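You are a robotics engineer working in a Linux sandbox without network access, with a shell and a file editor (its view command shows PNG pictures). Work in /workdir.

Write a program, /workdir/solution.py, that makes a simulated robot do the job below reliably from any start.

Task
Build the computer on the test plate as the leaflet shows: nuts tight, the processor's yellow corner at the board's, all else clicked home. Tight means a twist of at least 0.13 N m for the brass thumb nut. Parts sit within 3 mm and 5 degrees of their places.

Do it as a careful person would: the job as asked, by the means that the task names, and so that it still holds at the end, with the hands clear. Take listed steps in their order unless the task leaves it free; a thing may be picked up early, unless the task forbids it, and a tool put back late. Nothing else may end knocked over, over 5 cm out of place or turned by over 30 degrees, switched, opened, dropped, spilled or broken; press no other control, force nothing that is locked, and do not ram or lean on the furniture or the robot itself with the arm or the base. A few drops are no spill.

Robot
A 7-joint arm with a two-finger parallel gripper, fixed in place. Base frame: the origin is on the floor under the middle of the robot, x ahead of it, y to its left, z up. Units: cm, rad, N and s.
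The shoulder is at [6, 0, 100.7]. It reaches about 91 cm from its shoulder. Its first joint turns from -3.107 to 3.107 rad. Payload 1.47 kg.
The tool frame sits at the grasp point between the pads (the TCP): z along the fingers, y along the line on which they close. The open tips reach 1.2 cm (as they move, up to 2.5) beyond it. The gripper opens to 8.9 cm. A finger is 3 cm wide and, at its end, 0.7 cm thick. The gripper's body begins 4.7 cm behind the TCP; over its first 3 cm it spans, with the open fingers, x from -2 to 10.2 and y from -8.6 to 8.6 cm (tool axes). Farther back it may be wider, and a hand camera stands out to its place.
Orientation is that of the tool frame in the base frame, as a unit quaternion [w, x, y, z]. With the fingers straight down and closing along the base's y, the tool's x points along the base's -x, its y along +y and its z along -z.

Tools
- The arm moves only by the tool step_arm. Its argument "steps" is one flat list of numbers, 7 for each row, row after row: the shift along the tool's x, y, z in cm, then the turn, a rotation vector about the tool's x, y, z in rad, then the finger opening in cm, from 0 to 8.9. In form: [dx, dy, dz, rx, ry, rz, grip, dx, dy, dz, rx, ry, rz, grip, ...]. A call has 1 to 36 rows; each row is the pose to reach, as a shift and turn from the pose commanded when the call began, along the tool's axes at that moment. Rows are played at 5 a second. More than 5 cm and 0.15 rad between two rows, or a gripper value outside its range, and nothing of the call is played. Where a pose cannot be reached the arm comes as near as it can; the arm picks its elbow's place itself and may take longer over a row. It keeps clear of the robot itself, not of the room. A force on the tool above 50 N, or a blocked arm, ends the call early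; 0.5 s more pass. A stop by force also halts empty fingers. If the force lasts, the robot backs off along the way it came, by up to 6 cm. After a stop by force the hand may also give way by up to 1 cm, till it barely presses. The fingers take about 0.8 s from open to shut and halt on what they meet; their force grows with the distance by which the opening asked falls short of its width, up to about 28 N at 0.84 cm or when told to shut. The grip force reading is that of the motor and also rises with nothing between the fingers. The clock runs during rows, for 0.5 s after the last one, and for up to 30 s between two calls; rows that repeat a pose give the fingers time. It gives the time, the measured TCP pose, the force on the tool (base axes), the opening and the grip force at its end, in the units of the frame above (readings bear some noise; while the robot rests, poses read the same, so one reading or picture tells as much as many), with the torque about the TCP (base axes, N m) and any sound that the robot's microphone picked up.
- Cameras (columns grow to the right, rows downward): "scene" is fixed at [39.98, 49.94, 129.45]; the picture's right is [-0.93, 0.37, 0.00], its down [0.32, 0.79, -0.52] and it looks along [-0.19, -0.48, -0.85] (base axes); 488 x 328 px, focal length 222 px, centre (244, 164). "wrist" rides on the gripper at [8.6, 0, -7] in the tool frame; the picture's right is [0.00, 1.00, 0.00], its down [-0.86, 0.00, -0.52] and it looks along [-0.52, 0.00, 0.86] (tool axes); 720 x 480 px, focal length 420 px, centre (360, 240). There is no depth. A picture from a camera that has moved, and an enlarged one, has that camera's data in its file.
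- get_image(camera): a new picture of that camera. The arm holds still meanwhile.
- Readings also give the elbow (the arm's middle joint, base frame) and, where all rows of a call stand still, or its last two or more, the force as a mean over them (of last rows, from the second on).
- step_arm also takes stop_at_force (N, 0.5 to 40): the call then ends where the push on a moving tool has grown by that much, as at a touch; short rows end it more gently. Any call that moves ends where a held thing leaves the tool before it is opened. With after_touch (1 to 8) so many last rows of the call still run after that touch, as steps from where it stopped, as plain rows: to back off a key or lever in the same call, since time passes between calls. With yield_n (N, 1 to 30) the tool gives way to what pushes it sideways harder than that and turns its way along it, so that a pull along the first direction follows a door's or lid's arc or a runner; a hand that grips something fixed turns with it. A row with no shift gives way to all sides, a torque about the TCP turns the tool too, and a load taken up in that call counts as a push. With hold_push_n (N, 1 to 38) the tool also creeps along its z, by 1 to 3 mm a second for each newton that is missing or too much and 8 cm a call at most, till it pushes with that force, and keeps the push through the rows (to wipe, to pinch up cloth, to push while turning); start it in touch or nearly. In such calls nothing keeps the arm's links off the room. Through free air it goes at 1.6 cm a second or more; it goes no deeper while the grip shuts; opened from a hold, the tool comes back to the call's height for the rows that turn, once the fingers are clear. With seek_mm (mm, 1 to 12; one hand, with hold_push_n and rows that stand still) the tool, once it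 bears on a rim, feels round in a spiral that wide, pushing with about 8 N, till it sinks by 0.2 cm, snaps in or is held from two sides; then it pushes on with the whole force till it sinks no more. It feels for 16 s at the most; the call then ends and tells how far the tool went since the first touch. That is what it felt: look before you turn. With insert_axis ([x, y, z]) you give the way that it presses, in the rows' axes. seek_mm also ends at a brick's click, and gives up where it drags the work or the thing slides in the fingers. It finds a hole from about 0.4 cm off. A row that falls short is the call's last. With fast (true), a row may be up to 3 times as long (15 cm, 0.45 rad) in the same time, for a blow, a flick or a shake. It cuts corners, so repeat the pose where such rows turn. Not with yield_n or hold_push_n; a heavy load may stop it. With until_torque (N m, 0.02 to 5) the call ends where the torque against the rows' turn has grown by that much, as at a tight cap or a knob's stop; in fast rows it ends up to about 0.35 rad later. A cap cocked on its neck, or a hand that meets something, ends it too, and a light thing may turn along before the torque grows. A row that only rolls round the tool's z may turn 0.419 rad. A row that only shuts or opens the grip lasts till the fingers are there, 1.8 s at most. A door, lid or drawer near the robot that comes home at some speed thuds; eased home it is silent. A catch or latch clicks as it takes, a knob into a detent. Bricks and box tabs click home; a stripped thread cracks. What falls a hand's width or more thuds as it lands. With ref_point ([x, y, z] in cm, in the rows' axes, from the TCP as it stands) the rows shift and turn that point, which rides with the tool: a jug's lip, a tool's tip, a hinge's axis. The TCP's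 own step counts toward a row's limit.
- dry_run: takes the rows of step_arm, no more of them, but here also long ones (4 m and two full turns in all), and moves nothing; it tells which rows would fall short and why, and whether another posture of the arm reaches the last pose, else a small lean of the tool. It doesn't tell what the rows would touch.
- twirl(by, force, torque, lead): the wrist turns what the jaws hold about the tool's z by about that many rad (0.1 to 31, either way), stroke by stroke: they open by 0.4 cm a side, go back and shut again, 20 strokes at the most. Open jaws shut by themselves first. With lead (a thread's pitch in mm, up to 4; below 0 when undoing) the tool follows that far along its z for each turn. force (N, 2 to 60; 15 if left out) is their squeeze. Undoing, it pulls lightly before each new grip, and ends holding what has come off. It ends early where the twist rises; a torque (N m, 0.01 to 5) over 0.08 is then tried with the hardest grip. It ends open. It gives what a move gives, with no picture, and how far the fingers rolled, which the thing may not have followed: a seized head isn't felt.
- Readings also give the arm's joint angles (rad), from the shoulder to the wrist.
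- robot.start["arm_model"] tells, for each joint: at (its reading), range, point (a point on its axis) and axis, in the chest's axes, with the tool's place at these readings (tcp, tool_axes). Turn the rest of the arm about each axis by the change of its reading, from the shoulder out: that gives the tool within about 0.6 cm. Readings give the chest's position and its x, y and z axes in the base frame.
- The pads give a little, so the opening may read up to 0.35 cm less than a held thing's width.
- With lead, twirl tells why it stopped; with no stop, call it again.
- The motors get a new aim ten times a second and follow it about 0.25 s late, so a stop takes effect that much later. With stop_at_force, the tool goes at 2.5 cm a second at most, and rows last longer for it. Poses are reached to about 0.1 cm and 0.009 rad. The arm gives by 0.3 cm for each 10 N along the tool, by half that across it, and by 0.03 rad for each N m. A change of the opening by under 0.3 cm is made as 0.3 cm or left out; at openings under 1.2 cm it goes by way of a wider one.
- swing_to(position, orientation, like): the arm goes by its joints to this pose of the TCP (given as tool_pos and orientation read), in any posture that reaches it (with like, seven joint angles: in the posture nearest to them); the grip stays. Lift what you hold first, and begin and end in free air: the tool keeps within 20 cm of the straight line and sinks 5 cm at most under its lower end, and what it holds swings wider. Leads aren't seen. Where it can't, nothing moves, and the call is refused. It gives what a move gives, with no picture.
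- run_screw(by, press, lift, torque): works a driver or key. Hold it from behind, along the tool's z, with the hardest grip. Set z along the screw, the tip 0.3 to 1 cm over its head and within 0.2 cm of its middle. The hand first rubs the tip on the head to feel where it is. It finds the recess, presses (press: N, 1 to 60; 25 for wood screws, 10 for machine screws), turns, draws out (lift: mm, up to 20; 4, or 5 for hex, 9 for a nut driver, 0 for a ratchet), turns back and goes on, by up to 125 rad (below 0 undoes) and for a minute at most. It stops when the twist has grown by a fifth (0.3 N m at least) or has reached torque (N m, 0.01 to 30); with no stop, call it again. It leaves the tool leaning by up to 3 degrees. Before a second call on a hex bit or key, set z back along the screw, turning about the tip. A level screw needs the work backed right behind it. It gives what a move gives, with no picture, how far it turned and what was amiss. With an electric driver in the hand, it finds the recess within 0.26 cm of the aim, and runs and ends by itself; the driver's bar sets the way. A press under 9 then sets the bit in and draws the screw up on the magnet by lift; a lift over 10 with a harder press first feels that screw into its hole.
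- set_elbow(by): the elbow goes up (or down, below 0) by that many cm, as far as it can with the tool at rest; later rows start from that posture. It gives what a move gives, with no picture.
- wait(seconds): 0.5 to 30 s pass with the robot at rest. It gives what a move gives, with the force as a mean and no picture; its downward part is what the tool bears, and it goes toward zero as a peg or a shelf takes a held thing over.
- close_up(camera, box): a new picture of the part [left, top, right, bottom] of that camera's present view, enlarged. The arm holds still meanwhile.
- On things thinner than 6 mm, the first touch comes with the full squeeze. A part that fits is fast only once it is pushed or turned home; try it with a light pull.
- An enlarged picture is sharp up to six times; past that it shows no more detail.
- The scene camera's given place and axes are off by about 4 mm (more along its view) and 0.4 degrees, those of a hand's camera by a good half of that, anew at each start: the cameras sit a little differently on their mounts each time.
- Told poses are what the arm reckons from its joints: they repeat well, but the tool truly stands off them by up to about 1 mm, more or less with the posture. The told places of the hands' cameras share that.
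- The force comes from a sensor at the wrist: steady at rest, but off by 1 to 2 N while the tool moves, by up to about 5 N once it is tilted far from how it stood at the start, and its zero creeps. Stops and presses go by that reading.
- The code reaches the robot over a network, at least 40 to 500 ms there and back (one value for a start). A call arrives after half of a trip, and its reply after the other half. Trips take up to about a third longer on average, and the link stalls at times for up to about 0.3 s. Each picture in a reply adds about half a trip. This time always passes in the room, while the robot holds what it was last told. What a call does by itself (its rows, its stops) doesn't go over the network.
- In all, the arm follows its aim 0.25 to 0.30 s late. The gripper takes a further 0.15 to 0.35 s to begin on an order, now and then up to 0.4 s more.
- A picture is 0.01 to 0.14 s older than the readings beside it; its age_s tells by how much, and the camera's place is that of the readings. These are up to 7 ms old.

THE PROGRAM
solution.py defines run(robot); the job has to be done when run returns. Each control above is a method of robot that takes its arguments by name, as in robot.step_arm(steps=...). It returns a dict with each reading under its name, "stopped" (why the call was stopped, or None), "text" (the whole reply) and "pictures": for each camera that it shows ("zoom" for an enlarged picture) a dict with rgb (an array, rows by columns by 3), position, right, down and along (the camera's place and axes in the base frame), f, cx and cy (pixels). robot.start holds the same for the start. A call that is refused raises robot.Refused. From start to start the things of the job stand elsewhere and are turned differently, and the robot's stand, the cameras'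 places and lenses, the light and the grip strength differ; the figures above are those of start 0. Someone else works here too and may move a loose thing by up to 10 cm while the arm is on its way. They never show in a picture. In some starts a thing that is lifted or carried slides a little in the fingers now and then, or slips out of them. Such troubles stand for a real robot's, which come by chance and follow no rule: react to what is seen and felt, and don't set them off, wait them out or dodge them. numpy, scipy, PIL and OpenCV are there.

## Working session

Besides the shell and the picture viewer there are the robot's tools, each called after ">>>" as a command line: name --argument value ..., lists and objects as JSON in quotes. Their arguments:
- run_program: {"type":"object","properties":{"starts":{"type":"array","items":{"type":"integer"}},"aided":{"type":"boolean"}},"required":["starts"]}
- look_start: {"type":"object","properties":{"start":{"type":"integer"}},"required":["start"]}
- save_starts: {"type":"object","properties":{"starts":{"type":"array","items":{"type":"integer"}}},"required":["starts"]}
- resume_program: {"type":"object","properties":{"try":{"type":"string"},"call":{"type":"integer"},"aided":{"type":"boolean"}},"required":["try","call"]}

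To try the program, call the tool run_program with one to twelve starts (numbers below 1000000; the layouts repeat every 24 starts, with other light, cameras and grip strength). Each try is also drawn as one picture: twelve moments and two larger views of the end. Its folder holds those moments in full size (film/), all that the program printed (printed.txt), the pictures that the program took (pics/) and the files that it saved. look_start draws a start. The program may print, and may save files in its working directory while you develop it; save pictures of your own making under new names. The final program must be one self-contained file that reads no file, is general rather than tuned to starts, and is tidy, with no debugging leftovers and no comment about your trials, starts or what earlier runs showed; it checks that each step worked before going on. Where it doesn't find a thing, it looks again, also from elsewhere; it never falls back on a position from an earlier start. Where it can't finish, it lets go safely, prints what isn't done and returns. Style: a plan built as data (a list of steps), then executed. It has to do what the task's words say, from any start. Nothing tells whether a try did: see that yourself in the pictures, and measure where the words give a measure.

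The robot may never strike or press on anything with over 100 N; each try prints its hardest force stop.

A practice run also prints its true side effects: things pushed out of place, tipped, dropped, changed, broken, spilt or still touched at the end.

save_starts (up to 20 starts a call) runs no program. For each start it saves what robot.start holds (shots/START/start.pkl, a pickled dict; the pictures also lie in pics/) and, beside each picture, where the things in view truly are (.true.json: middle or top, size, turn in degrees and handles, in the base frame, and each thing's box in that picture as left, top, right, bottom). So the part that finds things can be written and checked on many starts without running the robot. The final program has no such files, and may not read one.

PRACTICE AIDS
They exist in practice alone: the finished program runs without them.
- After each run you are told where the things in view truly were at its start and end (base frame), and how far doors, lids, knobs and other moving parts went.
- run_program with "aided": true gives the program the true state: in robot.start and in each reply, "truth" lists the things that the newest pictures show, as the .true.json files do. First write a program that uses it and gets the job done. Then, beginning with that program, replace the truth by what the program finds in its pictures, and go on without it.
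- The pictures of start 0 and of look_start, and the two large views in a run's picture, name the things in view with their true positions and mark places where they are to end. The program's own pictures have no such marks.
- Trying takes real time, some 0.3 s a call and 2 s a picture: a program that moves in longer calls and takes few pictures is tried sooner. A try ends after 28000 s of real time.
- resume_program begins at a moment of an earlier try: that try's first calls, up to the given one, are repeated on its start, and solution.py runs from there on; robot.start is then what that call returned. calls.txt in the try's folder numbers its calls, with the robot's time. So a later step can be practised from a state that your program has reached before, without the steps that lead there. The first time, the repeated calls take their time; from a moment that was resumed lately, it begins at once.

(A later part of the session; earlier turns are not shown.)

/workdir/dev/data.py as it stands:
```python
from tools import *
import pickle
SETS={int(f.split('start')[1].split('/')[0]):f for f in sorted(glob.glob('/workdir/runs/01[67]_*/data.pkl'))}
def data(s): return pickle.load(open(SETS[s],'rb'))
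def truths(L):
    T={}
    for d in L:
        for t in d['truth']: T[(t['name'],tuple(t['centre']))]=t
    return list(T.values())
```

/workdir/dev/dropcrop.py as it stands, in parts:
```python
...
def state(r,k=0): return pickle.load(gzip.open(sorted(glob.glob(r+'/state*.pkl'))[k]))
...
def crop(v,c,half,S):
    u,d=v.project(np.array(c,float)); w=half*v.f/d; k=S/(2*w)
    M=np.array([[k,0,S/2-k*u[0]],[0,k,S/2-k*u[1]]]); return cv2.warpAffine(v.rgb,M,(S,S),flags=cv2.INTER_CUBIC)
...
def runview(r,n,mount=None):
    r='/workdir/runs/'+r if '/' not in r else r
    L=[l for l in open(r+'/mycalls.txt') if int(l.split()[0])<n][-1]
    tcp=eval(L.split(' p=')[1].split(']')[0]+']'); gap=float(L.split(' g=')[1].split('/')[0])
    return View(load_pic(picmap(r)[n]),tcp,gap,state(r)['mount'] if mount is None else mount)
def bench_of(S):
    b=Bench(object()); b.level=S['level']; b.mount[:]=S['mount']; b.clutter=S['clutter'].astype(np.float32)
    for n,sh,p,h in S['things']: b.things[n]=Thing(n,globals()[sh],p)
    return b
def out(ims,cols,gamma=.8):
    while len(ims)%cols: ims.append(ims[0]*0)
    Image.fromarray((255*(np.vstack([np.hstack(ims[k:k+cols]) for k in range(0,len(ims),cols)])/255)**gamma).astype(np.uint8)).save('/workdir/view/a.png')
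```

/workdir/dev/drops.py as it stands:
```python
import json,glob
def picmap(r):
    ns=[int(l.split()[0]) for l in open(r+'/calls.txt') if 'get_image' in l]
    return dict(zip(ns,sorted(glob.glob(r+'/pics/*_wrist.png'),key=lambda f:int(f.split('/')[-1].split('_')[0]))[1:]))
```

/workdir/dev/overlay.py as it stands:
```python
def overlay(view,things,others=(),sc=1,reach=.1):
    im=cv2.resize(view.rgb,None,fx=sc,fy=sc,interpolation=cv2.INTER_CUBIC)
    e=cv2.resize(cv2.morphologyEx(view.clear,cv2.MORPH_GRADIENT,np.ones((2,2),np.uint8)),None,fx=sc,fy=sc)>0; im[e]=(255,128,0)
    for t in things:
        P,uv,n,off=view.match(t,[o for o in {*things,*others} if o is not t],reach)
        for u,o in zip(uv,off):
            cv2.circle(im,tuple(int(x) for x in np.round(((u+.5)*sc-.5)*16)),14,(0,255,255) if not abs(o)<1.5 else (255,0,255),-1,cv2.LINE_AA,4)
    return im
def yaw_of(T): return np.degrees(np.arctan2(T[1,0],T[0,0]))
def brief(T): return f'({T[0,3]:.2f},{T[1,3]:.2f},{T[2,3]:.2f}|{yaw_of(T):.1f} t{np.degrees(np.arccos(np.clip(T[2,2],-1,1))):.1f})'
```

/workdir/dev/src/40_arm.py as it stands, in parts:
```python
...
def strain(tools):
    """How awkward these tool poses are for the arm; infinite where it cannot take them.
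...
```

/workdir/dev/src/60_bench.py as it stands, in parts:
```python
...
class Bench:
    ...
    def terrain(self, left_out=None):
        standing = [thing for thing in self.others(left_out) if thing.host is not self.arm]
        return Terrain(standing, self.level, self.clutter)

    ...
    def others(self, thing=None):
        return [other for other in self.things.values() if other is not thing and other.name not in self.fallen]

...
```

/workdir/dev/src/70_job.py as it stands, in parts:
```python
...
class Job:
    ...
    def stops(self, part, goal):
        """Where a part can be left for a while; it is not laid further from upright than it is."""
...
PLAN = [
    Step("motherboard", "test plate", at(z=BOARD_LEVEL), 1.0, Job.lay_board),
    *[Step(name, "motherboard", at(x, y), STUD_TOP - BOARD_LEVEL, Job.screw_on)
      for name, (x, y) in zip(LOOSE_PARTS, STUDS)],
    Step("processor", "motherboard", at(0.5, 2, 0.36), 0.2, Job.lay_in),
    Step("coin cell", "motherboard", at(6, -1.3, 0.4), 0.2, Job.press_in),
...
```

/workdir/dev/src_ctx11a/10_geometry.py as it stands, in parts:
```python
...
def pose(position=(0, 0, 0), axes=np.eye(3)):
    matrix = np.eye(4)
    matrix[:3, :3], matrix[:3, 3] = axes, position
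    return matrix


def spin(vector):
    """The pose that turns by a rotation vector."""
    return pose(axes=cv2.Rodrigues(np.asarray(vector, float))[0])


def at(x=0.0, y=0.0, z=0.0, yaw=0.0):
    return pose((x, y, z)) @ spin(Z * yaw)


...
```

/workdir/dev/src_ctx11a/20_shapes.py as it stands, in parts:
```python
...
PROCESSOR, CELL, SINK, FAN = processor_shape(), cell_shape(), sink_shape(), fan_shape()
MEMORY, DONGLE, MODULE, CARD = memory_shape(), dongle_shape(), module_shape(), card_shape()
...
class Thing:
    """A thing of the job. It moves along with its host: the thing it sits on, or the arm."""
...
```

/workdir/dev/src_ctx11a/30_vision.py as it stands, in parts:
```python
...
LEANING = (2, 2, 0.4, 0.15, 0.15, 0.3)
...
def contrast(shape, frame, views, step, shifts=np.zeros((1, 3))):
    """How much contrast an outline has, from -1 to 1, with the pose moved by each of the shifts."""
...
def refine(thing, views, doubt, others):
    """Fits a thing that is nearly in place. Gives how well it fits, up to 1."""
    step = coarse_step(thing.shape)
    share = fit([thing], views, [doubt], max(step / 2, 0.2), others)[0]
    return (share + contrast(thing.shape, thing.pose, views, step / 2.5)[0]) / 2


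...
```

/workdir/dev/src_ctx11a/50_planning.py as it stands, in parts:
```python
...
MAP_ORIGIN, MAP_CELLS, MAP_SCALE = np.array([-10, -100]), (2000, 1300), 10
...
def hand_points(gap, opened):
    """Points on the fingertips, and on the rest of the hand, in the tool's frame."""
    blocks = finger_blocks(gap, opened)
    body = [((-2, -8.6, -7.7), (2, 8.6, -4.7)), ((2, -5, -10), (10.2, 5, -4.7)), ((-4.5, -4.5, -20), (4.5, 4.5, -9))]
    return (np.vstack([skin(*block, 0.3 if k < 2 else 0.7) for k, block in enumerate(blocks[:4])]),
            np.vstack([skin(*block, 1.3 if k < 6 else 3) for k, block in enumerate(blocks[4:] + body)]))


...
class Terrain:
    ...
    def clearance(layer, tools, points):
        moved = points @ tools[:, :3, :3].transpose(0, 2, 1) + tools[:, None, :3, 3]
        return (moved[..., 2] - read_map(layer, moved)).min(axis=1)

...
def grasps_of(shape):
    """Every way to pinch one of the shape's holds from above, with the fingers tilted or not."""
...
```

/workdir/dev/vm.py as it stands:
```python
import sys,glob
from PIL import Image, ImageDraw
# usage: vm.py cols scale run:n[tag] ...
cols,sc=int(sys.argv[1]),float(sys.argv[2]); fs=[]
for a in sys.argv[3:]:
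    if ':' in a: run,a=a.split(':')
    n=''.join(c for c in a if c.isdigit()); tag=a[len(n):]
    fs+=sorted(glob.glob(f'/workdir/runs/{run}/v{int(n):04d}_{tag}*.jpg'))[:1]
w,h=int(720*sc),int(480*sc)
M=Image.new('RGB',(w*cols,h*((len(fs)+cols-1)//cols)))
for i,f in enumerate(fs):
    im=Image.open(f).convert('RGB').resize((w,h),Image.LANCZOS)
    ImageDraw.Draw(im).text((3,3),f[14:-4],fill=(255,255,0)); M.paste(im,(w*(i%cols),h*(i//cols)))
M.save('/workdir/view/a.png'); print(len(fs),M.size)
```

```bash
cd /workdir/dev; cat src/20_shapes.py
```

```text
# ------------------------------------------------------------------ models of the things

# A cue says how the inside of an outline differs from the outside, as weights of the
# channels of a view: lightness, redness, greenness, yellowness and lack of colour.
LIGHT, RED, GREEN, YELLOW, GREY = np.eye(5)
DARK, PURPLE, BLUE = -LIGHT, -GREEN, -YELLOW
NOT_BLUE, NOT_GREEN, NOT_RED = YELLOW, -GREEN, -RED

# The patch of colour by which a thing is first noticed, and how strong that colour is at least.
Mark = namedtuple("Mark", "cue centre width area least", defaults=[-np.inf])
# A block of a part that the fingers may pinch across one axis, where along it, from which sides,
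# and by how much the opening may then read less than the block's width.
Hold = namedtuple("Hold", "axis low high shifts cost sides slack", defaults=[(0,), 0.0, (Z,), 0.4])


class Shape:
    """Edge points for the camera, and solids for the hand to keep clear of."""

    def __init__(self, spacing, mark, holds=(), symmetry=1, rests=(Z,), feel=None):
        self.spacing, self.mark, self.holds = spacing, mark, holds
        self.other_marks = {}     # its marks when other directions than the usual one point up
        self.symmetry = symmetry  # how many turns about z leave it the same
        self.rests = rests        # its directions that can point up when it lies still, the usual one first
        self.feel = feel          # a point on its top that a fingertip can touch or press
        self.edges = np.zeros((0, 21))
        self.solids = []  # the corners of its blocks and drums
        self.cores = []   # the limits of blocks just inside those

    def edge(self, start, end, face_a, face_b, inward, cue, rounding=0.0, count=None):
        """An edge is seen as an outline where just one of its two faces is in view."""
        count = count or max(2, round(np.linalg.norm(end - start) / self.spacing))
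        rows = [np.r_[start + (end - start) * share, unit(end - start), face_a, face_b, inward, cue, rounding]
                for share in 0.1 + 0.8 * (np.arange(count) + 0.5) / count]
        self.edges = np.vstack([self.edges, rows])

    def face(self, cue, points, normal=Z, count=None):
        points = np.array(points, float)
        for start, end in zip(points, np.roll(points, -1, axis=0)):
            inward = unit(np.cross(normal, end - start))
            inward *= np.sign(inward @ (points.mean(axis=0) - start))
            self.edge(start, end, normal, np.zeros(3), inward, cue, count=count)

    def patch(self, cue, x, y, z, length, width, normal=Z):
        signs = [(-1, -1), (1, -1), (1, 1), (-1, 1)]
        self.face(cue, [(x + i * length / 2, y + j * width / 2, z) for i, j in signs], normal)

    def disc(self, cue, x, y, z, radius, count=12, normal=Z):
        ring = np.arange(count) * 2 * np.pi / count
        outer = radius / np.cos(np.pi / count)
        self.face(cue, [(x + outer * np.cos(a), y + outer * np.sin(a), z) for a in ring], normal, count=1)

    def box(self, cue, x, y, z, length, width, rounding=0.0):
        """A block around (x, y) between the two heights z; without a cue it is only solid."""
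        limits = np.array([(x - length / 2, y - width / 2, z[0]), (x + length / 2, y + width / 2, z[1])])
        self.solids.append(corners(*limits))
        self.cores.append(limits + [[0.03 + rounding], [-0.03 - rounding]])
        if cue is None:
            return
        for along, i, j in product(range(3), (0, 1), (0, 1)):
            first, second = (along + 1) % 3, (along + 2) % 3
            start, end = limits.copy()
            start[first] = end[first] = limits[i, first]
            start[second] = end[second] = limits[j, second]
            face_a, face_b = np.eye(3)[first] * (2 * i - 1), np.eye(3)[second] * (2 * j - 1)
            self.edge(start, end, face_a, face_b, -face_a - face_b, cue, rounding)

    def drum(self, cue, x, y, z, radius, count=16):
        half = np.pi / count
        ring = [np.array([np.cos(a), np.sin(a), 0]) for a in np.arange(2 * count + 1) * half]
        self.solids.append(np.array([(x, y, height) + radius * out for out in ring[::2] for height in z]))
        self.cores.append(np.array([(x - 0.69 * radius, y - 0.69 * radius, z[0] + 0.03),
                                    (x + 0.69 * radius, y + 0.69 * radius, z[1] - 0.03)]))
        if cue is None:
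            return
        for before, out, after in zip(ring[::2], ring[1::2], ring[2::2]):
            foot, head = [(x, y, height) + radius * out for height in z]
            self.edge(foot, head, before, after, -out, cue)
            for rim, cap in ((foot, -Z), (head, Z)):
                along = 0.01 * np.cross(Z, out)
                self.edge(rim - along, rim + along, out, cap, -out - cap, cue, count=1)

    def include(self, other, frame):
        edges = other.edges.copy()
        edges[:, :15] = (edges[:, :15].reshape(-1, 5, 3) @ frame[:3, :3].T).reshape(-1, 15)
        edges[:, :3] += frame[:3, 3]
        self.edges = np.vstack([self.edges, edges])
        self.cores += [np.sort(place(frame, core), axis=0) for core in other.cores]

    @property
    def outline(self):
        return np.vstack(self.solids)

    @property
    def hulls(self):
        return [(solid.min(axis=0), solid.max(axis=0)) for solid in self.solids]

    @property
    def radius(self):
        return np.linalg.norm(self.outline - self.mark.centre, axis=1).max()

    def variants(self, frame):
        """All poses that look the same as this one."""
        return [frame @ at(yaw=2 * np.pi * k / self.symmetry) for k in range(self.symmetry)]

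    def resting(self, up):
        """The pose in which it lies on z = 0 with this direction of its own pointing up."""
        turn = spin(unit(np.cross(up, Z) + 1e-6 * X) * np.arccos(up @ Z))
        return at(z=-place(turn, self.outline)[:, 2].min()) @ turn


STUDS = [(9.5, 8.5), (-9.5, 8.5), (9.5, -8.5), (-9.5, -8.5)]
PLATE_TOP, STUD_TOP, BOARD_LEVEL, HOLDER_TOP, REST_LEVEL = 0.8, 3.0, 2.16, 0.8, 2.66
ROUND = 24


def plate_shape():
    shape = Shape(1.2, Mark(YELLOW, (0, 9.4, PLATE_TOP), 1.6, 19, 0.45), feel=(0, 0, PLATE_TOP))
    shape.box(NOT_BLUE, 0, 0, (0, PLATE_TOP), 23, 21, rounding=0.1)
    for _ in range(3):
        shape.patch(YELLOW, 0, 9.4, PLATE_TOP, 12, 1.6)
    for x, y in STUDS:
        shape.drum(YELLOW, x, y, (PLATE_TOP, 2.0), 0.42, count=8)
        shape.drum(YELLOW, x, y, (2.0, STUD_TOP - 0.1), 0.2, count=8)
    return shape


def board_shape():
    """Its origin lies in the middle of its upper face."""
    holds = [Hold(1, (-2, -7.19, 0.04), (2, -3.91, 0.62))]
    shape = Shape(0.9, Mark(GREEN, (0, 0, 0), 16, 330), holds)
    shape.box(GREEN, 0, 0, (-0.16, 0), 21, 19)
    for x, y in STUDS:
        shape.disc(LIGHT, x, y, 0, 0.56, count=16)
    capacitors = ([(x, 6.3) for x in range(-2, 4)] + [(-5, 3.4 + 0.9 * k) for k in range(4)]
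                  + [(-9.2, -2 + 1.2 * k) for k in range(4)])
    for x, y in capacitors:
        shape.drum(None, x, y, (0, 0.57), 0.3)
        shape.disc(LIGHT, x, y, 0.57, 0.29, count=6)
    shape.box(None, 0.5, 2, (0, 0.5), 4.4, 4.4)
    shape.patch(NOT_GREEN, 0.5, 2, 0.48, 4.4, 4.4)
    shape.face(RED, [(-2.5, -1, 0), (-1.25, -1, 0), (-2.5, 0.25, 0)])
    for y in (-4.3, -6.8):
        shape.box(BLUE, 0, y, (0, 0.62), 14, 0.78, rounding=0.08)
        for x in (-7.17, 7.17):
            shape.box(None, x, y, (0, 1.17), 0.41, 0.67)
            shape.patch(LIGHT, x, y, 1.17, 0.41, 0.67)
    shape.box(NOT_GREEN, -7.2, 1.2, (0, 0.72), 0.67, 8.94, rounding=0.08)
    shape.box(BLUE, -4.4, -1.7, (0, 1.56), 2.2, 2.2)
    shape.drum(NOT_GREEN, 6, -1.3, (0, 0.52), 1.19)
    for x in (-3.05, 4.05):
        shape.drum(NOT_GREEN, x, 2, (0, 0.77), 0.39, count=8)
        shape.drum(None, x, 2, (0.77, 1.74), 0.16)
    for x, width, top in [(-3.1, 1.7, 2.67), (-1, 1.7, 2.97), (1.1, 1.7, 2.67), (3.1, 1.4, 1.57)]:
        shape.box(None, x, 8.3, (0, top), width, 2.4)
        shape.patch(LIGHT, x, 8.3, top, width, 2.4)
    shape.box(NOT_GREEN + LIGHT, 9.2, 1.5, (0, 1.1), 1.3, 5.4, rounding=0.05)
    shape.box(None, 6.2, 4.8, (0, 1.26), 1.53, 0.79)
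    shape.patch(LIGHT, 6.2, 4.8, 1.26, 1.53, 0.79)
    return shape


def nut_shape():
    holds = [Hold(1, (-0.3, -0.93, 0.75), (0.3, 0.93, 2.08)),
             Hold(1, (-0.83, -0.93, 1.18), (0.83, 0.93, 2.08), shifts=(0, -0.55, 0.55), sides=(X,)),
             Hold(1, (-0.3, -0.93, 1.18), (0.3, 0.93, 2.0), sides=(-Z,)),
             Hold(1, (-0.3, -0.93, 1.18), (0.3, 0.93, 2.0), shifts=(-0.9, 0.9), cost=3, sides=(Z, -Z)),
             Hold(1, (-0.3, -0.63, 0), (0.3, 0.63, 1.1), shifts=(0, -0.9, 0.9), cost=3, sides=(-Z,))]
    shape = Shape(0.3, Mark(YELLOW, (0, 0, 1.6), 1.8, 3.2, 0.25), holds, symmetry=ROUND, rests=(Z, X, -Z))
    shape.drum(NOT_BLUE, 0, 0, (0, 1.18), 0.63)
    shape.drum(NOT_BLUE, 0, 0, (1.18, 2.08), 0.91)
    shape.disc(RED + YELLOW + LIGHT / 2, 0, 0, 2.08, 0.9, count=24)
    shape.disc(DARK, 0, 0, 0, 0.19, count=24, normal=-Z)
    return shape


def processor_shape():
    holds = ([Hold(axis, (-1.63, -1.63, 0.15), (1.63, 1.63, 0.43)) for axis in (0, 1)]
             + [Hold(axis, (-1.88, -1.88, 0), (1.88, 1.88, 0.43), sides=(-Z,)) for axis in (0, 1)])
    shape = Shape(0.35, Mark(LIGHT, (0, 0, 0.43), 3.2, 10.5), holds, rests=(Z, -Z), feel=(0, 0, 0.43))
    shape.other_marks[0, 0, -1] = Mark(GREEN + LIGHT / 2, (0, 0, 0), 3.7, 14)
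    shape.box(GREEN, 0, 0, (0, 0.15), 3.75, 3.75)
    shape.box(None, 0, 0, (0.15, 0.43), 3.25, 3.25)
    shape.patch(LIGHT, 0, 0, 0.41, 3.25, 3.25)
    shape.face(YELLOW, [(-1.55, -1.55, 0.43), (-0.65, -1.55, 0.43), (-1.55, -0.65, 0.43)], count=7)
    return shape


def cell_shape():
    holds = [Hold(1, (-0.3, -1, 0), (0.3, 1, 0.32), sides=(Z, -Z))]
    shape = Shape(0.3, Mark(LIGHT, (0, 0, 0.16), 2, 3.1), holds, symmetry=ROUND, rests=(Z, -Z), feel=(0, 0, 0.32))
    shape.drum(None, 0, 0, (0, 0.32), 1.0)
    shape.disc(LIGHT, 0, 0, 0.31, 0.99, count=36)
    shape.disc(LIGHT, 0, 0, 0.01, 0.99, count=36, normal=-Z)
    return shape


def print_shape(cue, sizes, symmetry):
    shape = Shape(max(sizes[0]) / 7, Mark(cue, (0, 0, 0), 0, 0), symmetry=symmetry)
    shape.box(None, 0, 0, (-0.1, -0.01), 0.65, 0.65)
    for length, width in sizes:
        shape.patch(cue, 0, 0, 0, length, width)
    return shape


def sink_shape():
    holds = [Hold(axis, (-2.8, -2.8, 1.4), (2.8, 2.8, 3.0), cost=cost) for axis, cost in ((1, 0), (0, 1))]
    shape = Shape(0.45, Mark(NOT_BLUE, (0, 0, 2.6), 5.6, 38), holds, symmetry=2, feel=(0, 0, 3))
    shape.box(None, 0, 0, (0, 2.55), 5.2, 5.2)
    shape.box(GREY + DARK / 2, 0, 0, (2.55, 3.0), 5.6, 5.6, rounding=0.05)
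    for y in (-2.55, 2.55):
        shape.edge(np.array([-2.5, y, 3]), np.array([2.5, y, 3]), Z, 0 * Z, -Y * np.sign(y), LIGHT)
    for x in (-3.5, 3.5):
        shape.box(GREY + DARK / 2, x, 0, (0, 0.39), 1.6, 1.4, rounding=0.03)
    return shape


def fan_shape():
    holds = [Hold(1, (-2.5, -2.5, 0.5), (2.5, 2.5, 1.5))]
    shape = Shape(0.5, Mark(LIGHT, (0, 0, 1.4), 1.7, 2.3), holds, symmetry=4, feel=(0, 0, 1.5))
    shape.box(GREY + DARK / 2, 0, 0, (0, 1.5), 5, 5, rounding=0.05)
    shape.disc(LIGHT, 0, 0, 1.49, 0.84, count=30)
    return shape


def memory_shape():
    holds = [Hold(1, (-1.5, -0.3, 1.6), (1.5, 0.3, 3.2), shifts=(0, -2, 2)),
             Hold(1, (-1.5, -0.3, 2.25), (1.5, 0.3, 3.2), cost=3),
             Hold(2, (-1.5, -0.3, 0), (1.5, 0.3, 3.2), shifts=(0, -2, 2, -4, 4), sides=(Y, -Y), slack=1)]
    shape = Shape(0.6, Mark(RED, (0, 0, 2.4), 1.0, 16, 0.2), holds, rests=(Z, Y, -Y), feel=(0, 0, 3.2))
    shape.box(None, 0, 0, (0, 3.1), 13.3, 0.13)
    shape.box(RED, 0, 0, (0.75, 3.2), 12.7, 0.6, rounding=0.05)
    shape.face(NOT_RED, [(-5.6, -0.3, 1.3), (-0.7, -0.3, 1.3), (-0.7, -0.3, 2.6), (-5.6, -0.3, 2.6)], -Y)
    for x in (-6.35, 6.35):
        shape.edge(np.array([x, -0.25, 3.18]), np.array([x, 0.25, 3.18]), Z, 0 * X, -X * np.sign(x), RED, count=4)
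    return shape


def dongle_shape():
    holds = [Hold(axis, (-0.85, -0.45, 2.5), (0.85, 0.45, 4.2), cost=cost, sides=(Z, X, Y))
             for axis, cost in ((1, 0), (0, 0.5))]
    shape = Shape(0.2, Mark(PURPLE, (0, 0, 2.9), 1.4, 3.2), holds, rests=(Z, X, Y), feel=(0, 0, 4.2))
    shape.box(PURPLE, 0, 0, (1.2, 4.2), 1.7, 0.9, rounding=0.2)
    shape.spacing = 0.6
    shape.box(GREY + LIGHT, 0, 0, (0, 1.2), 1.2, 0.45)
    return shape


def module_shape():
    holds = [Hold(0, (-0.59, -1.5, 1.9), (0.59, 1.5, 3.6)),
             Hold(1, (-0.59, -2.3, 2.2), (0.59, 2.3, 3.6), shifts=(0, -0.4, 0.4), cost=0.5, sides=(X, Z)),
             Hold(1, (-0.6, -2.62, 0.92), (0.6, 2.62, 1.59), cost=1, sides=(X, Z, -Z)),
             Hold(2, (-0.46, -1.5, 0), (0.46, 1.5, 3.6), cost=1, sides=(X,))]
    shape = Shape(0.35, Mark(YELLOW, (0, 0, 2.6), 2, 9.5, 0.45), holds, symmetry=2, rests=(X, Z, -Z), feel=(0, 0, 3.6))
    shape.box(LIGHT, 0, 0, (0, 0.92), 0.93, 5.0, rounding=0.03)
    shape.box(LIGHT, 0, 0, (0.92, 1.59), 1.2, 5.24, rounding=0.05)
    shape.box(YELLOW, 0, 0, (1.59, 3.6), 1.18, 4.6, rounding=0.05)
    for x in (-0.59, 0.59):
        shape.edge(np.array([x, -2.3, 1.6]), np.array([x, 2.3, 1.6]), X * np.sign(x), 0 * X, Z, YELLOW)
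    return shape


def card_shape():
    """Its circuit board lies in the plane x = 0, with its own heat sink on the +x side."""
    holds = [Hold(0, (-0.08, -1.4, 3.7), (0.92, 1.4, 5.4), shifts=(0, -1.4, 1.4)),
             Hold(2, (0.1, -1.4, 1.6), (0.92, 1.4, 5.4), shifts=(0, -1.4, 1.4), sides=(X,)),
             Hold(2, (-0.08, -1.4, 0), (0.8, 1.4, 5.8), shifts=(0, -2, 2), sides=(-X,))]
    shape = Shape(0.5, Mark(BLUE, (0, 0, 3.3), 5, 40), holds, rests=(Z, X, -X), feel=(0, 0, 5.8))
    shape.other_marks[1, 0, 0] = Mark(DARK, (0.92, 0, 3.5), 3.8, 23)
    shape.box(None, 0, 0, (0, 0.65), 0.16, 8.3)
    shape.box(BLUE, 0, 0, (0.65, 5.8), 0.16, 10)
    shape.edges = shape.edges[shape.edges[:, 2] > 0.7]
    for side in (X, -X):
        shape.edge(0.08 * side + (0, -4, 0.36), 0.08 * side + (0, 4, 0.36), side, 0 * X, Z, BLUE, count=8)
    shape.box(GREY + DARK, 0.5, 0, (1.6, 5.36), 0.84, 6)
    shape.box(None, 0.41, 4.4, (1.9, 5.5), 0.67, 1.2)
    shape.face(LIGHT, [(0.08, 3.8, 5.5), (0.75, 3.8, 5.5), (0.75, 5, 5.5), (0.08, 5, 5.5)], count=4)
    for low, high in ((2, 3.6), (3.95, 5.5)):
        shape.face(LIGHT, [(0.75, 3.78, low), (0.75, 5, low), (0.75, 5, high), (0.75, 3.78, high)], X)
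    return shape


PLATE, BOARD, NUT = plate_shape(), board_shape(), nut_shape()
PROCESSOR, CELL, SINK, FAN = processor_shape(), cell_shape(), sink_shape(), fan_shape()
MEMORY, DONGLE, MODULE, CARD = memory_shape(), dongle_shape(), module_shape(), card_shape()

# Parts whose two faces differ only by a print: the print, where it is, how far it may be turned,
# the contrast that it has at least, and the part's axis about which the faces change places.
PRINTS = {
    CELL: (print_shape(DARK, [(0.65, 0.09), (0.09, 0.65)], 4), at(z=0.32), np.pi, 0.17, X),
    MEMORY: (print_shape(NOT_RED, [(4.9, 1.3)], 2), at(-3.15, -0.3, 1.95) @ spin(X * np.pi / 2), 0, 0.4, Z),
}

# The pockets of the parts holder, whose origin is in the middle of its upper face.
POCKETS = {
    "processor": (PROCESSOR, at(7.8, -5.5, 1)),
    "coin cell": (CELL, at(7.8, 0.5, 1)),
    "first memory module": (MEMORY, at(-3.2, -6.2)),
    "second memory module": (MEMORY, at(-3.2, -2.2)),
    "dongle": (DONGLE, at(7.8, 6.2)),
    "graphics card": (CARD, at(-3.2, 6.2, 0, -np.pi / 2)),
}


def holder_shape(stocked):
    shape = Shape(0.8, Mark(RED, (-3.2, -2.2, 2.4), 1.0, 16, 0.2))
    shape.box(NOT_BLUE, 0, 0, (-HOLDER_TOP, 0), 22, 17, rounding=0.05)
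    for y, post in ((-6.2, 6.77), (-2.2, 6.77), (6.2, 5.16)):
        shape.box(None, -3.2, y, (0, 0.62), 2 * post, 0.7)
        for x in (-post, post):
            shape.box(None, x - 3.2, y, (0, 1.75), 0.65, 0.75)
    shape.box(None, -3.2, 1.8, (0, 0.5), 5.6, 1.55)
    shape.box(None, 7.8, 6.2, (0, 0.7), 1.8, 1.05)
    shape.box(None, 7.8, -5.5, (0, 1), 2.4, 2.4)
    shape.drum(None, 7.8, 0.5, (0, 1), 0.6)
    for part, frame in POCKETS.values() if stocked else ():
        shape.include(part, frame)
    return shape


HOLDER, STOCKED_HOLDER = holder_shape(False), holder_shape(True)


class Thing:
    """A thing of the job. It moves along with its host: the thing it sits on, or the arm."""

    def __init__(self, name, shape, frame, host=None):
        self.name, self.shape, self.host = name, shape, host
        self.pose = frame

    @property
    def pose(self):
        return self.host.pose @ self.offset if self.host else self.offset

    @pose.setter
    def pose(self, frame):
        self.offset = inverse(self.host.pose) @ frame if self.host else frame

    @property
    def centre(self):
        return place(self.pose, self.shape.mark.centre)

    def put_on(self, host):
        frame, self.host = self.pose, host
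        self.pose = frame
```

```bash
cd /workdir/dev; python3 vm.py 2 1 054_start120:589f 711f 054_start125:745F 716
```

```text
3 (1440, 960)
```

View /workdir/view/a.png

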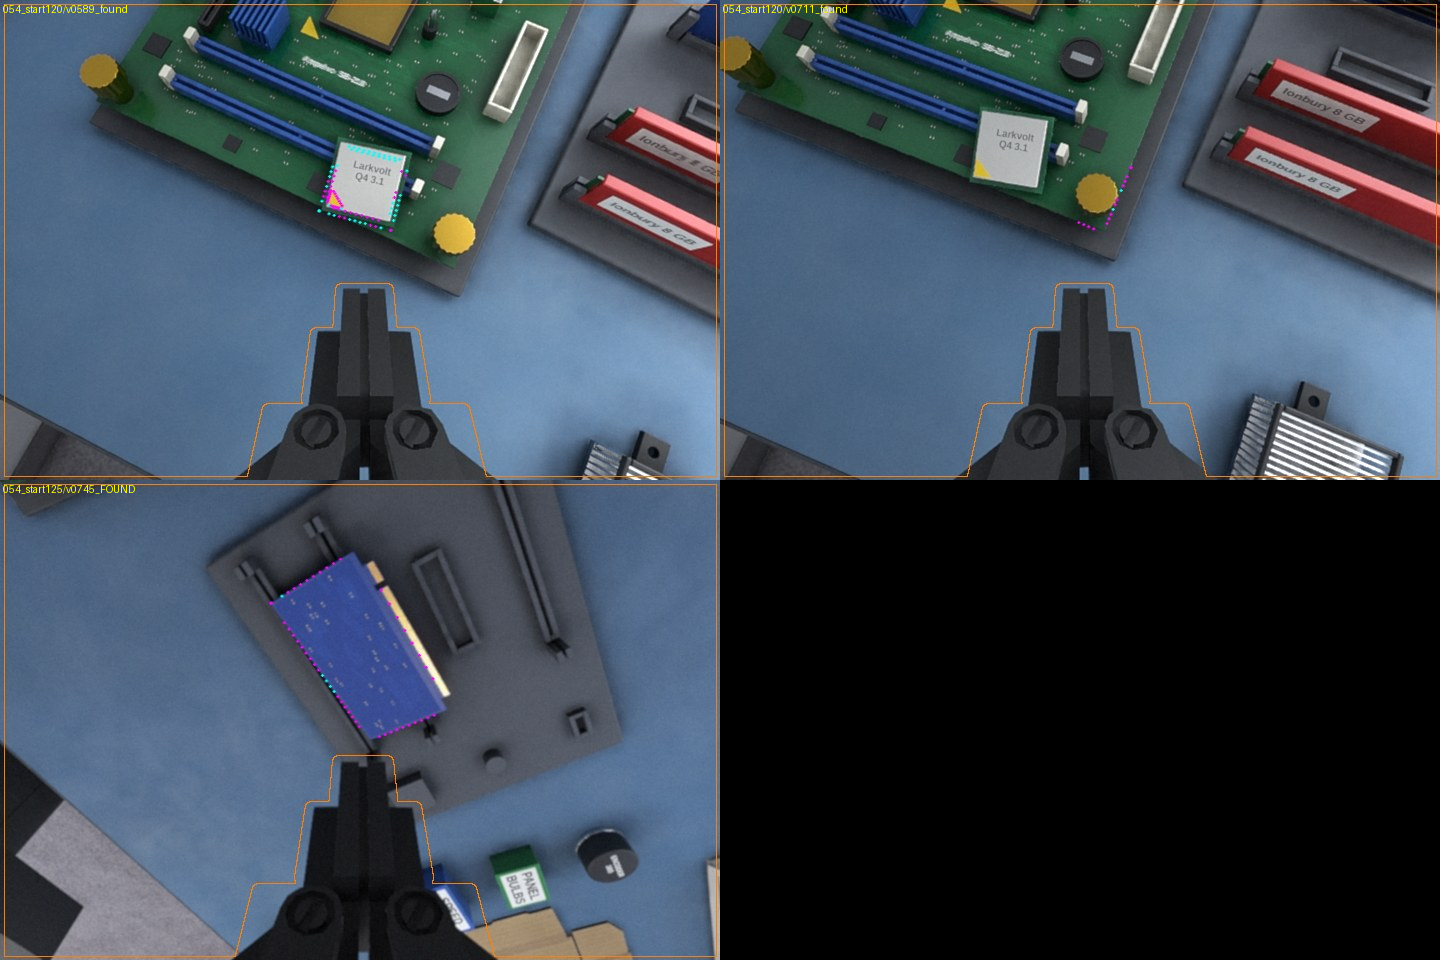

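```bash
cd /workdir/dev; cat lib.py; cat dropcrop.py; cat wrap.py; ls; ls /workdir/runs/054_start120 | grep -v "^v0" | head -30; ls /workdir/runs/054_start120/pics | head -5
```

```text
"""loads src/*.py into one namespace for offline tests"""
import glob,sys,time
from data import *
for f in sorted(glob.glob('/workdir/dev/'+__import__('os').environ.get('SRC','src')+'/*.py')): exec(compile(open(f).read(),f,'exec'))
def trace(*a,**k): pass
def show(*a,**k): pass
exec(open('/workdir/dev/overlay.py').read())
def V0(p,m,gap=0):
    ax=np.array([p['right'],p['down'],p['along']]).T
    return View(p,np.array(p['position'])-ax@CAMERA[:3,:3].T@CAMERA[:3,3],gap,m)
from lib import *
from drops import *
import gzip
from PIL import Image
KEY={'coin cell':'coin cell','processor':'processor','dongle':'purple licence dongle','first memory module':'red memory module','second memory module':'red memory module','graphics card':'blue graphics card','first nut':'brass thumb nut','second nut':'brass thumb nut','third nut':'brass thumb nut','power module':'yellow power module','heat sink':'heat sink','fan':'processor fan'}
def load_pic(f):
    p=json.load(open(f[:-4]+'.json')); p['rgb']=np.array(Image.open(f).convert('RGB')); return p
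def state(r,k=0): return pickle.load(gzip.open(sorted(glob.glob(r+'/state*.pkl'))[k]))
def case(s,name,run='025'):
    r=f'/workdir/runs/{run}_start{s}'; S=state(r); pm=picmap(r)
    rec=[x for x in json.load(open(r+'/drops.json')) if x['name']==name][0]
    V=[View(load_pic(pm[p['n']]),p['tcp'],p['gap'],S['mount']) for p in rec['pics']]
    p0=[p for n,sh,p,h in S['things'] if n==name][0]
    T=[t for p in rec['pics'] for t in p['truth'] if t['name']==KEY[name]]
    t=min(T,key=lambda t:np.linalg.norm(np.array(t['centre'])-p0[:3,3]))
    return V,t,S
def crop(v,c,half,S):
    u,d=v.project(np.array(c,float)); w=half*v.f/d; k=S/(2*w)
    M=np.array([[k,0,S/2-k*u[0]],[0,k,S/2-k*u[1]]]); return cv2.warpAffine(v.rgb,M,(S,S),flags=cv2.INTER_CUBIC)
if __name__=='__main__':
    rows=[]
    for k in (0,1,2):
        rows.append(np.hstack([crop(case(s,'coin cell')[0][k],case(s,'coin cell')[1]['centre'],2.2,200) for s in (4,9,11,12,18)]+[crop(case(s,'processor')[0][k],case(s,'processor')[1]['centre'],3,200) for s in (12,)]))
    rows.append(np.hstack([crop(case(s,n)[0][2],case(s,n)[1]['centre'],h,400) for s,n,h in ((18,'graphics card',7),(11,'second memory module',7.5),(9,'dongle',3))]))
    Image.fromarray((255*(np.vstack(rows)/255)**.75).astype(np.uint8)).save('/workdir/view/a.png')
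    print(case(18,'graphics card')[1]); print(case(18,'coin cell')[1])
def runview(r,n,mount=None):
    r='/workdir/runs/'+r if '/' not in r else r
    L=[l for l in open(r+'/mycalls.txt') if int(l.split()[0])<n][-1]
    tcp=eval(L.split(' p=')[1].split(']')[0]+']'); gap=float(L.split(' g=')[1].split('/')[0])
    return View(load_pic(picmap(r)[n]),tcp,gap,state(r)['mount'] if mount is None else mount)
def bench_of(S):
    b=Bench(object()); b.level=S['level']; b.mount[:]=S['mount']; b.clutter=S['clutter'].astype(np.float32)
    for n,sh,p,h in S['things']: b.things[n]=Thing(n,globals()[sh],p)
    return b
def out(ims,cols,gamma=.8):
    while len(ims)%cols: ims.append(ims[0]*0)
    Image.fromarray((255*(np.vstack([np.hstack(ims[k:k+cols]) for k in range(0,len(ims),cols)])/255)**gamma).astype(np.uint8)).save('/workdir/view/a.png')

# ================= DEV WRAPPER =================
import pickle, time, traceback
np.set_printoptions(precision=2, suppress=True, linewidth=200)
class Proxy:
    def __init__(s, robot):
        s.r=robot; s.n=CALL0; s.Refused=robot.Refused; s.start=robot.start; s.t=0; s.truth={}; s.last=None; s.pics=0
        if 'tool_pos' not in s.start: s.start=robot.wait(seconds=.5); s.n+=1
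        if 'arm_model' not in s.start: s.start['arm_model']=pickle.load(open('/workdir/shots/0/start.pkl','rb'))['arm_model']
    def __getattr__(s, name):
        def call(**kw):
            r=getattr(s.r,name)(**kw); s.n+=1; s.t=r.get('time',s.t); s.last=r
            if name in('get_image','close_up'): s.seen=r.get('truth',[]); s.pics+=1
            else:
                ex=[l[:160] for l in r['text'].split('\n') if l and not l.startswith(('chest','elbow','joint','time','tool_pos','orient','ft_','wrist_','finger_','grasp_','mean'))]
                o={k:v for k,v in kw.items() if k not in('steps','position','orientation','like')}
                CALLS.write(f"{s.n} {s.t} {name} n={len(kw.get('steps',[]))//7} {o} p={r['tool_pos']} F={r.get('mean force',r['ft_force'])} T={r['wrist_torque']} g={r['finger_gap']}/{r['grasp_force']} q={np.array(r['joint angles'])} {ex}\n"); CALLS.flush()
                if any(('heard' in e or 'short' in e or 'left' in e) for e in ex): trace('   !',[e[:110] for e in ex])
            return r
        return call
def trace(*a):
    LOG.write(f'[{PX.n} {PX.t:.0f}] '+' '.join(f'{x:.3f}' if isinstance(x,(float,np.floating)) else brief(x) if getattr(x,'shape',0)==(4,4) else str(x) for x in a)+'\n'); LOG.flush()
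TRUE={'plate':'test plate','board':'motherboard','nut':'thumb nut','processor':'processor','cell':'coin cell','sink':'heat sink','fan':'processor fan','memory':'memory','dongle':'dongle','power':'power module','card':'graphics'}
def truth_of(t):
    k=[v for k,v in TRUE.items() if k in t.name]
    c=place(t.pose,(t.shape.outline.min(0)+t.shape.outline.max(0))/2)
    L=[x for x in getattr(PX,'seen',[]) if k and (x['name'].endswith(k[-1]) or k[-1] in('memory','graphics') and k[-1] in x['name'])]
    if not L: return ''
    x=min(L,key=lambda x:np.linalg.norm(np.array(x['centre'])-c))
    return f" true-est={np.array(x['centre'])-c} yaw={x.get('yaw')} tilt={x.get('tilt')}"
def show(tag,view,things,others=()):
    cv2.imwrite(f'v{PX.n:04d}_{tag}.jpg',overlay(view,things,others)[...,::-1],[cv2.IMWRITE_JPEG_QUALITY,88])
    for t in things: trace('   see',tag,t.name,t.pose,truth_of(t))
def keep(job,pending):
    S=dict(level=job.bench.level,mount=job.bench.mount,clutter=job.bench.clutter.astype(np.float16),done=len(PLAN)-len(pending),ground=np.packbits(job.bench.ground),grip=job.arm.grip,
           things=[(t.name,[k for k,v in globals().items() if v is t.shape][0],t.pose,t.host.name if isinstance(t.host,Thing) else None) for t in job.bench.things.values()])
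    import gzip; pickle.dump(S,gzip.open(f'state{PX.n:04d}.pkl','wb',1)); trace('STATE',PX.n,S['done'])
def restore(job,path):
    import gzip; S=pickle.load(gzip.open(path)); b=job.bench; b.level=S['level']; b.mount[:]=S['mount']; b.clutter=S['clutter'].astype(np.float32); b.explore=lambda:None; job.arm.grip=S['grip']
    if 'ground' in S: b.ground=np.unpackbits(S['ground']).reshape(MAP_CELLS)>0
    for n,sh,p,h in S['things']: b.things[n]=Thing(n,globals()[sh],p)
    for n,sh,p,h in S['things']:
        if h: b.things[n].put_on(b.things[h])
    return PLAN[S['done'] if isinstance(S['done'],int) else len(S['done']):]
real_run=globals().get('run')
def run(robot):
    global PX,LOG,CALLS
    LOG=open('log.txt','w'); CALLS=open('mycalls.txt','w'); PX=Proxy(robot); t0=time.process_time()
    try: main(PX)
    except Exception: trace(traceback.format_exc()); print(traceback.format_exc()[-700:])
    import resource; trace('END cpu',time.process_time()-t0,'pics',PX.pics,'MB',resource.getrusage(0).ru_maxrss//1024); print('end',PX.t)
def main(robot): real_run(robot)
ba1.py
base0.py
board007.pkl
build.py
data.py
dropcrop.py
dropmont.py
drops.py
e1.py
e10.py
e2.py
e3.py
e31.py
e32.py
e33.py
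e34.py
e35.py
e36.py
e37.py
e38.py
e39.py
e4.py
e40.py
e41.py
e42.py
e5.py
e6.py
e7.py
e8.py
e9.py
ed.py
eng0.py
fitboard.py
fitboard2.py
fitholder.py
fitsmall.py
hov.py
kin0.py
last.sh
lib.py
lost.sh
mont.py
mount10.pkl
mounts.pkl
overlay.py
p0.py
p1.py
p2.py
p3.py
p4.py
resid.py
s1.py
sl.sh
src
src_ctx10a
src_ctx11a
src_ctx5
src_ctx7a
src_ctx8a
src_ctx9a
t_a.py
t_bench.py
t_cal.py
t_card.py
t_card2.py
t_card3.py
t_cardgeo.py
t_cl.py
t_close.py
t_detect.py
t_flip.py
t_flip2.py
t_grasps.py
t_lost.py
t_miss.py
t_n.py
t_refit.py
t_route.py
t_sing.py
t_sw.py
t_v.py
tools.py
tr.sh
vm.py
wrap.py
x1.py
x2.py
x3.py
x4.py
x5.py
x_swing.py
x_swing2.py
x_thin.py
x_upset.py
xa.py
xb.py
calls.txt
film
film.png
log.txt
mycalls.txt
pics
printed.txt
solution.py
state0060.pkl
state0097.pkl
state0273.pkl
state0401.pkl
state0463.pkl
state0525.pkl
000_scene.json
000_scene.png
000_wrist.json
000_wrist.png
004_wrist.json
```

```bash
cd /workdir/dev; cat > t_g1.py <<'EOF'
from dropcrop import *
import lib
r='/workdir/runs/054_start125'; S=state(r,-1); b=bench_of(S); b.ground=np.unpackbits(S['ground']).reshape(MAP_CELLS)>0
part=b.things['graphics card']
V=[runview(r,n) for n in sorted(picmap(r)) if 760<n<=773][-3:]
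part.pose=at(62.4,3.87,76.71,0)@spin(Y*-np.radians(100.2)); b.fallen[part.name]=[part.pose]
print(refine(part,V,LEANING,b.others()),part.pose.round(2))
T=b.terrain(part)
for g in grasps_of(CARD):
    if g.frame[0,2]>.99:
        t=(part.pose@g.frame)[None]; tips,body=hand_points(g.width,g.opened)
        print(g.frame[:3,3].round(2),g.depth,strain(t).round(1),T.clearance(T.fine,t,tips).round(2),T.clearance(T.fat,t,body).round(2))
job=Job.__new__(Job); job.bench=b; goal=b.things['motherboard'].pose@PLAN[-1].seat
st=job.stops(part,goal); print([round(s.onward,1) for s in st if s.onward<99], len(st))
pickle.dump(part.pose,open('/tmp/card125.pkl','wb'))
EOF
python3 t_g1.py
```

```text
0.3195050440797018 [[-0.15 -0.08 -0.98 62.33]
 [ 0.06  0.99 -0.09  3.91]
 [ 0.99 -0.07 -0.15 76.8 ]
 [ 0.    0.    0.    1.  ]]
[-1.31 -0.    2.9 ] 0.88 [inf] [-2.73] [-21.1]
[-1.31 -2.    2.9 ] 0.88 [inf] [-2.59] [-20.47]
[-1.31  2.    2.9 ] 0.88 [inf] [-2.88] [-20.75]
[-1.46  0.    2.9 ] 0.73 [inf] [-2.88] [-20.76]
[-1.46 -2.    2.9 ] 0.73 [inf] [-2.74] [-20.62]
[-1.46  2.    2.9 ] 0.73 [inf] [-3.02] [-20.9]
[-1.41 -0.06  2.9 ] 0.88 [inf] [-2.91] [-20.86]
[-1.41 -2.06  2.9 ] 0.88 [inf] [-2.77] [-21.01]
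[-1.41  1.94  2.9 ] 0.88 [inf] [-3.05] [-21.01]
[-1.56 -0.05  2.9 ] 0.73 [inf] [-3.06] [-21.01]
[-1.56 -2.05  2.9 ] 0.73 [inf] [-2.93] [-21.16]
[-1.56  1.95  2.9 ] 0.73 [inf] [-3.2] [-21.16]
[-1.49 -0.11  2.9 ] 0.88 [inf] [-3.07] [-21.01]
[-1.49 -2.11  2.9 ] 0.88 [inf] [-2.93] [-20.87]
[-1.49  1.89  2.9 ] 0.88 [inf] [-3.21] [-21.15]
[-1.64 -0.07  2.9 ] 0.73 [inf] [-3.22] [-21.16]
[-1.64 -2.07  2.9 ] 0.73 [inf] [-3.17] [-21.02]
[-1.64  1.93  2.9 ] 0.73 [inf] [-3.36] [-21.3]
[-1.43  0.07  2.9 ] 0.88 [inf] [-2.78] [-20.53]
[-1.43 -1.93  2.9 ] 0.88 [inf] [-2.73] [-21.52]
[-1.43  2.07  2.9 ] 0.88 [inf] [-2.92] [-21.67]
[-1.58  0.06  2.9 ] 0.73 [inf] [-3.02] [-20.68]
[-1.58 -1.94  2.9 ] 0.73 [inf] [-2.87] [-21.66]
[-1.58  2.06  2.9 ] 0.73 [inf] [-3.07] [-21.81]
[-1.31  0.    2.9 ] 0.88 [inf] [-2.73] [-21.1]
[-1.31  2.    2.9 ] 0.88 [inf] [-2.88] [-20.75]
[-1.31 -2.    2.9 ] 0.88 [inf] [-2.59] [-20.47]
[-1.46 -0.    2.9 ] 0.73 [inf] [-2.88] [-20.76]
[-1.46  2.    2.9 ] 0.73 [inf] [-3.02] [-20.9]
[-1.46 -2.    2.9 ] 0.73 [inf] [-2.74] [-20.62]
[-1.41  0.06  2.9 ] 0.88 [inf] [-2.74] [-20.45]
[-1.41  2.06  2.9 ] 0.88 [inf] [-2.88] [-21.72]
[-1.41 -1.94  2.9 ] 0.88 [inf] [-2.68] [-21.42]
[-1.56  0.05  2.9 ] 0.73 [inf] [-2.97] [-20.6]
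[-1.56  2.05  2.9 ] 0.73 [inf] [-3.03] [-21.87]
[-1.56 -1.95  2.9 ] 0.73 [inf] [-2.83] [-21.57]
[-1.49  0.11  2.9 ] 0.88 [inf] [-3.] [-20.78]
[-1.49  2.11  2.9 ] 0.88 [inf] [-3.06] [-20.93]
[-1.49 -1.89  2.9 ] 0.88 [inf] [-2.86] [-20.64]
[-1.64  0.07  2.9 ] 0.73 [inf] [-3.15] [-20.93]
[-1.64  2.07  2.9 ] 0.73 [inf] [-3.2] [-21.07]
[-1.64 -1.93  2.9 ] 0.73 [inf] [-3.01] [-20.79]
[-1.43 -0.07  2.9 ] 0.88 [inf] [-2.95] [-20.91]
[-1.43  1.93  2.9 ] 0.88 [inf] [-3.09] [-21.05]
[-1.43 -2.07  2.9 ] 0.88 [inf] [-2.81] [-20.96]
[-1.58 -0.06  2.9 ] 0.73 [inf] [-3.1] [-21.06]
[-1.58  1.94  2.9 ] 0.73 [inf] [-3.24] [-21.2]
[-1.58 -2.06  2.9 ] 0.73 [inf] [-2.96] [-21.11]
[np.float64(14.4), np.float64(20.4), np.float64(23.3), np.float64(14.8), np.float64(18.2), np.float64(26.8)] 56
```

```bash
cd /workdir/dev; sed -i 's/spin(Y\*-np.radians(100.2))/spin(Y*-np.radians(100.2))@at(yaw=np.pi)/; s/if g.frame\[0,2\]>.99:/if g.frame[0,2]>.9999:/' t_g1.py; python3 t_g1.py
```

```text
0.9646542197779605 [[ 0.18  0.1  -0.98 62.39]
 [ 0.   -0.99 -0.1   3.88]
 [-0.98  0.02 -0.18 76.71]
 [ 0.    0.    0.    1.  ]]
[-1.31 -0.    2.9 ] 0.88 [0.4] [-0.69] [3.28]
[-1.31 -2.    2.9 ] 0.88 [0.4] [-0.71] [3.25]
[-1.31  2.    2.9 ] 0.88 [0.4] [-0.67] [3.31]
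[-1.46  0.    2.9 ] 0.73 [0.4] [-0.55] [3.43]
[-1.46 -2.    2.9 ] 0.73 [0.4] [-0.56] [3.4]
[-1.46  2.    2.9 ] 0.73 [0.4] [-0.52] [3.46]
[-1.31  0.    2.9 ] 0.88 [0.4] [-0.69] [3.28]
[-1.31  2.    2.9 ] 0.88 [0.4] [-0.67] [3.31]
[-1.31 -2.    2.9 ] 0.88 [0.4] [-0.71] [3.25]
[-1.46 -0.    2.9 ] 0.73 [0.4] [-0.55] [3.43]
[-1.46  2.    2.9 ] 0.73 [0.4] [-0.52] [3.46]
[-1.46 -2.    2.9 ] 0.73 [0.4] [-0.56] [3.4]
[np.float64(14.4), np.float64(20.4), np.float64(23.3), np.float64(14.8), np.float64(18.2), np.float64(26.8)] 56
```

```bash
cd /workdir/dev; cat t_lost.py; cat drops.py; cat > t_c1.py <<'EOF'
from dropcrop import *
import lib
r='/workdir/runs/054_start120'; S=state(r,-1); b=bench_of(S); b.ground=np.unpackbits(S['ground']).reshape(MAP_CELLS)>0
part=b.things['processor']; b.fallen[part.name]=[part.pose]
ns=sorted(picmap(r))
for end in (589,711):
    V=[runview(r,n) for n in ns if n<=end][-3:]
    t=Thing('',PROCESSOR,at(56.84,23.07,76.74,np.radians(-80.1))@spin(X*.29))
    for k in range(2): print(end,refine(t,V,LEANING,b.others()),t.pose[:3,3].round(2),np.degrees(np.arccos(t.pose[2,2])).round(),contrast(PROCESSOR,t.pose,V,.08))
    if end==589: out([cv2.resize(crop(type('v',(),dict(rgb=overlay(v,[t],b.others()),project=v.project,f=v.f)),t.centre,3.5,240),(480,480)) for v in V],3)
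EOF
python3 t_c1.py
```

```text
from dropcrop import *
def brief(T): return f'({T[0,3]:.1f},{T[1,3]:.1f},{T[2,3]:.1f}|{yaw_of(T):.0f} t{np.degrees(np.arccos(np.clip(T[2,2],-1,1))):.0f})'
PL=[]
def trace(*a):
    if a[0]=='plus': PL.append(a[1].round(1))
import lib; lib.trace=trace
ims=[]
for run,ss in (('025',(4,9,11,12,18)),('026',(0,10,3))):
  for s in ss:
    r=f'/workdir/runs/{run}_start{s}'
    for rec in json.load(open(r+'/drops.json')):
        name=rec['name']
        if not any(k in name for k in sys.argv[1:]): continue
        V,t,S=case(s,name,run); b=bench_of(S); th=b.things[name]; b.fallen[name]=[th.pose]
        for n in b.things:
            if n not in('parts holder','test plate','motherboard',name) and n in [x['name'] for x in json.load(open(r+'/drops.json'))] and not ('nut' in n or 'memory' in n and 'memory' in name): b.fallen[n]=[]
        t0=time.time(); c=np.array(t['centre'])
        H=b.scrutinise(th.shape,V,[th.pose],c)
        if not H: print(run,s,name,'NONE'); continue
        q,g=H[0]; PL.clear()
        if th.shape is CELL: shows_plus(g,V)
        e=place(g.pose,(g.shape.outline.min(0)+g.shape.outline.max(0))/2)-c
        print(run,s,name[:12].ljust(12),'q %.2f'%q,'err',e.round(2),'tilt %.0f/%d'%(np.degrees(np.arccos(np.clip(g.pose[2,2],-1,1))),t['tilt']),'yaw %.0f/%.0f'%(yaw_of(g.pose),t['yaw']),'%.0fs'%(time.time()-t0),PL or '',flush=True)
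import json,glob
def picmap(r):
    ns=[int(l.split()[0]) for l in open(r+'/calls.txt') if 'get_image' in l]
    return dict(zip(ns,sorted(glob.glob(r+'/pics/*_wrist.png'),key=lambda f:int(f.split('/')[-1].split('_')[0]))[1:]))
589 0.5665160830058749 [56.83 23.04 76.8 ] 16.0 [0.454]
589 0.5658877115401011 [56.83 23.04 76.8 ] 16.0 [0.456]
711 0.5294233411325331 [56.84 23.07 76.75] 15.0 [0.407]
711 0.5288033014499933 [56.84 23.07 76.75] 15.0 [0.406]
```

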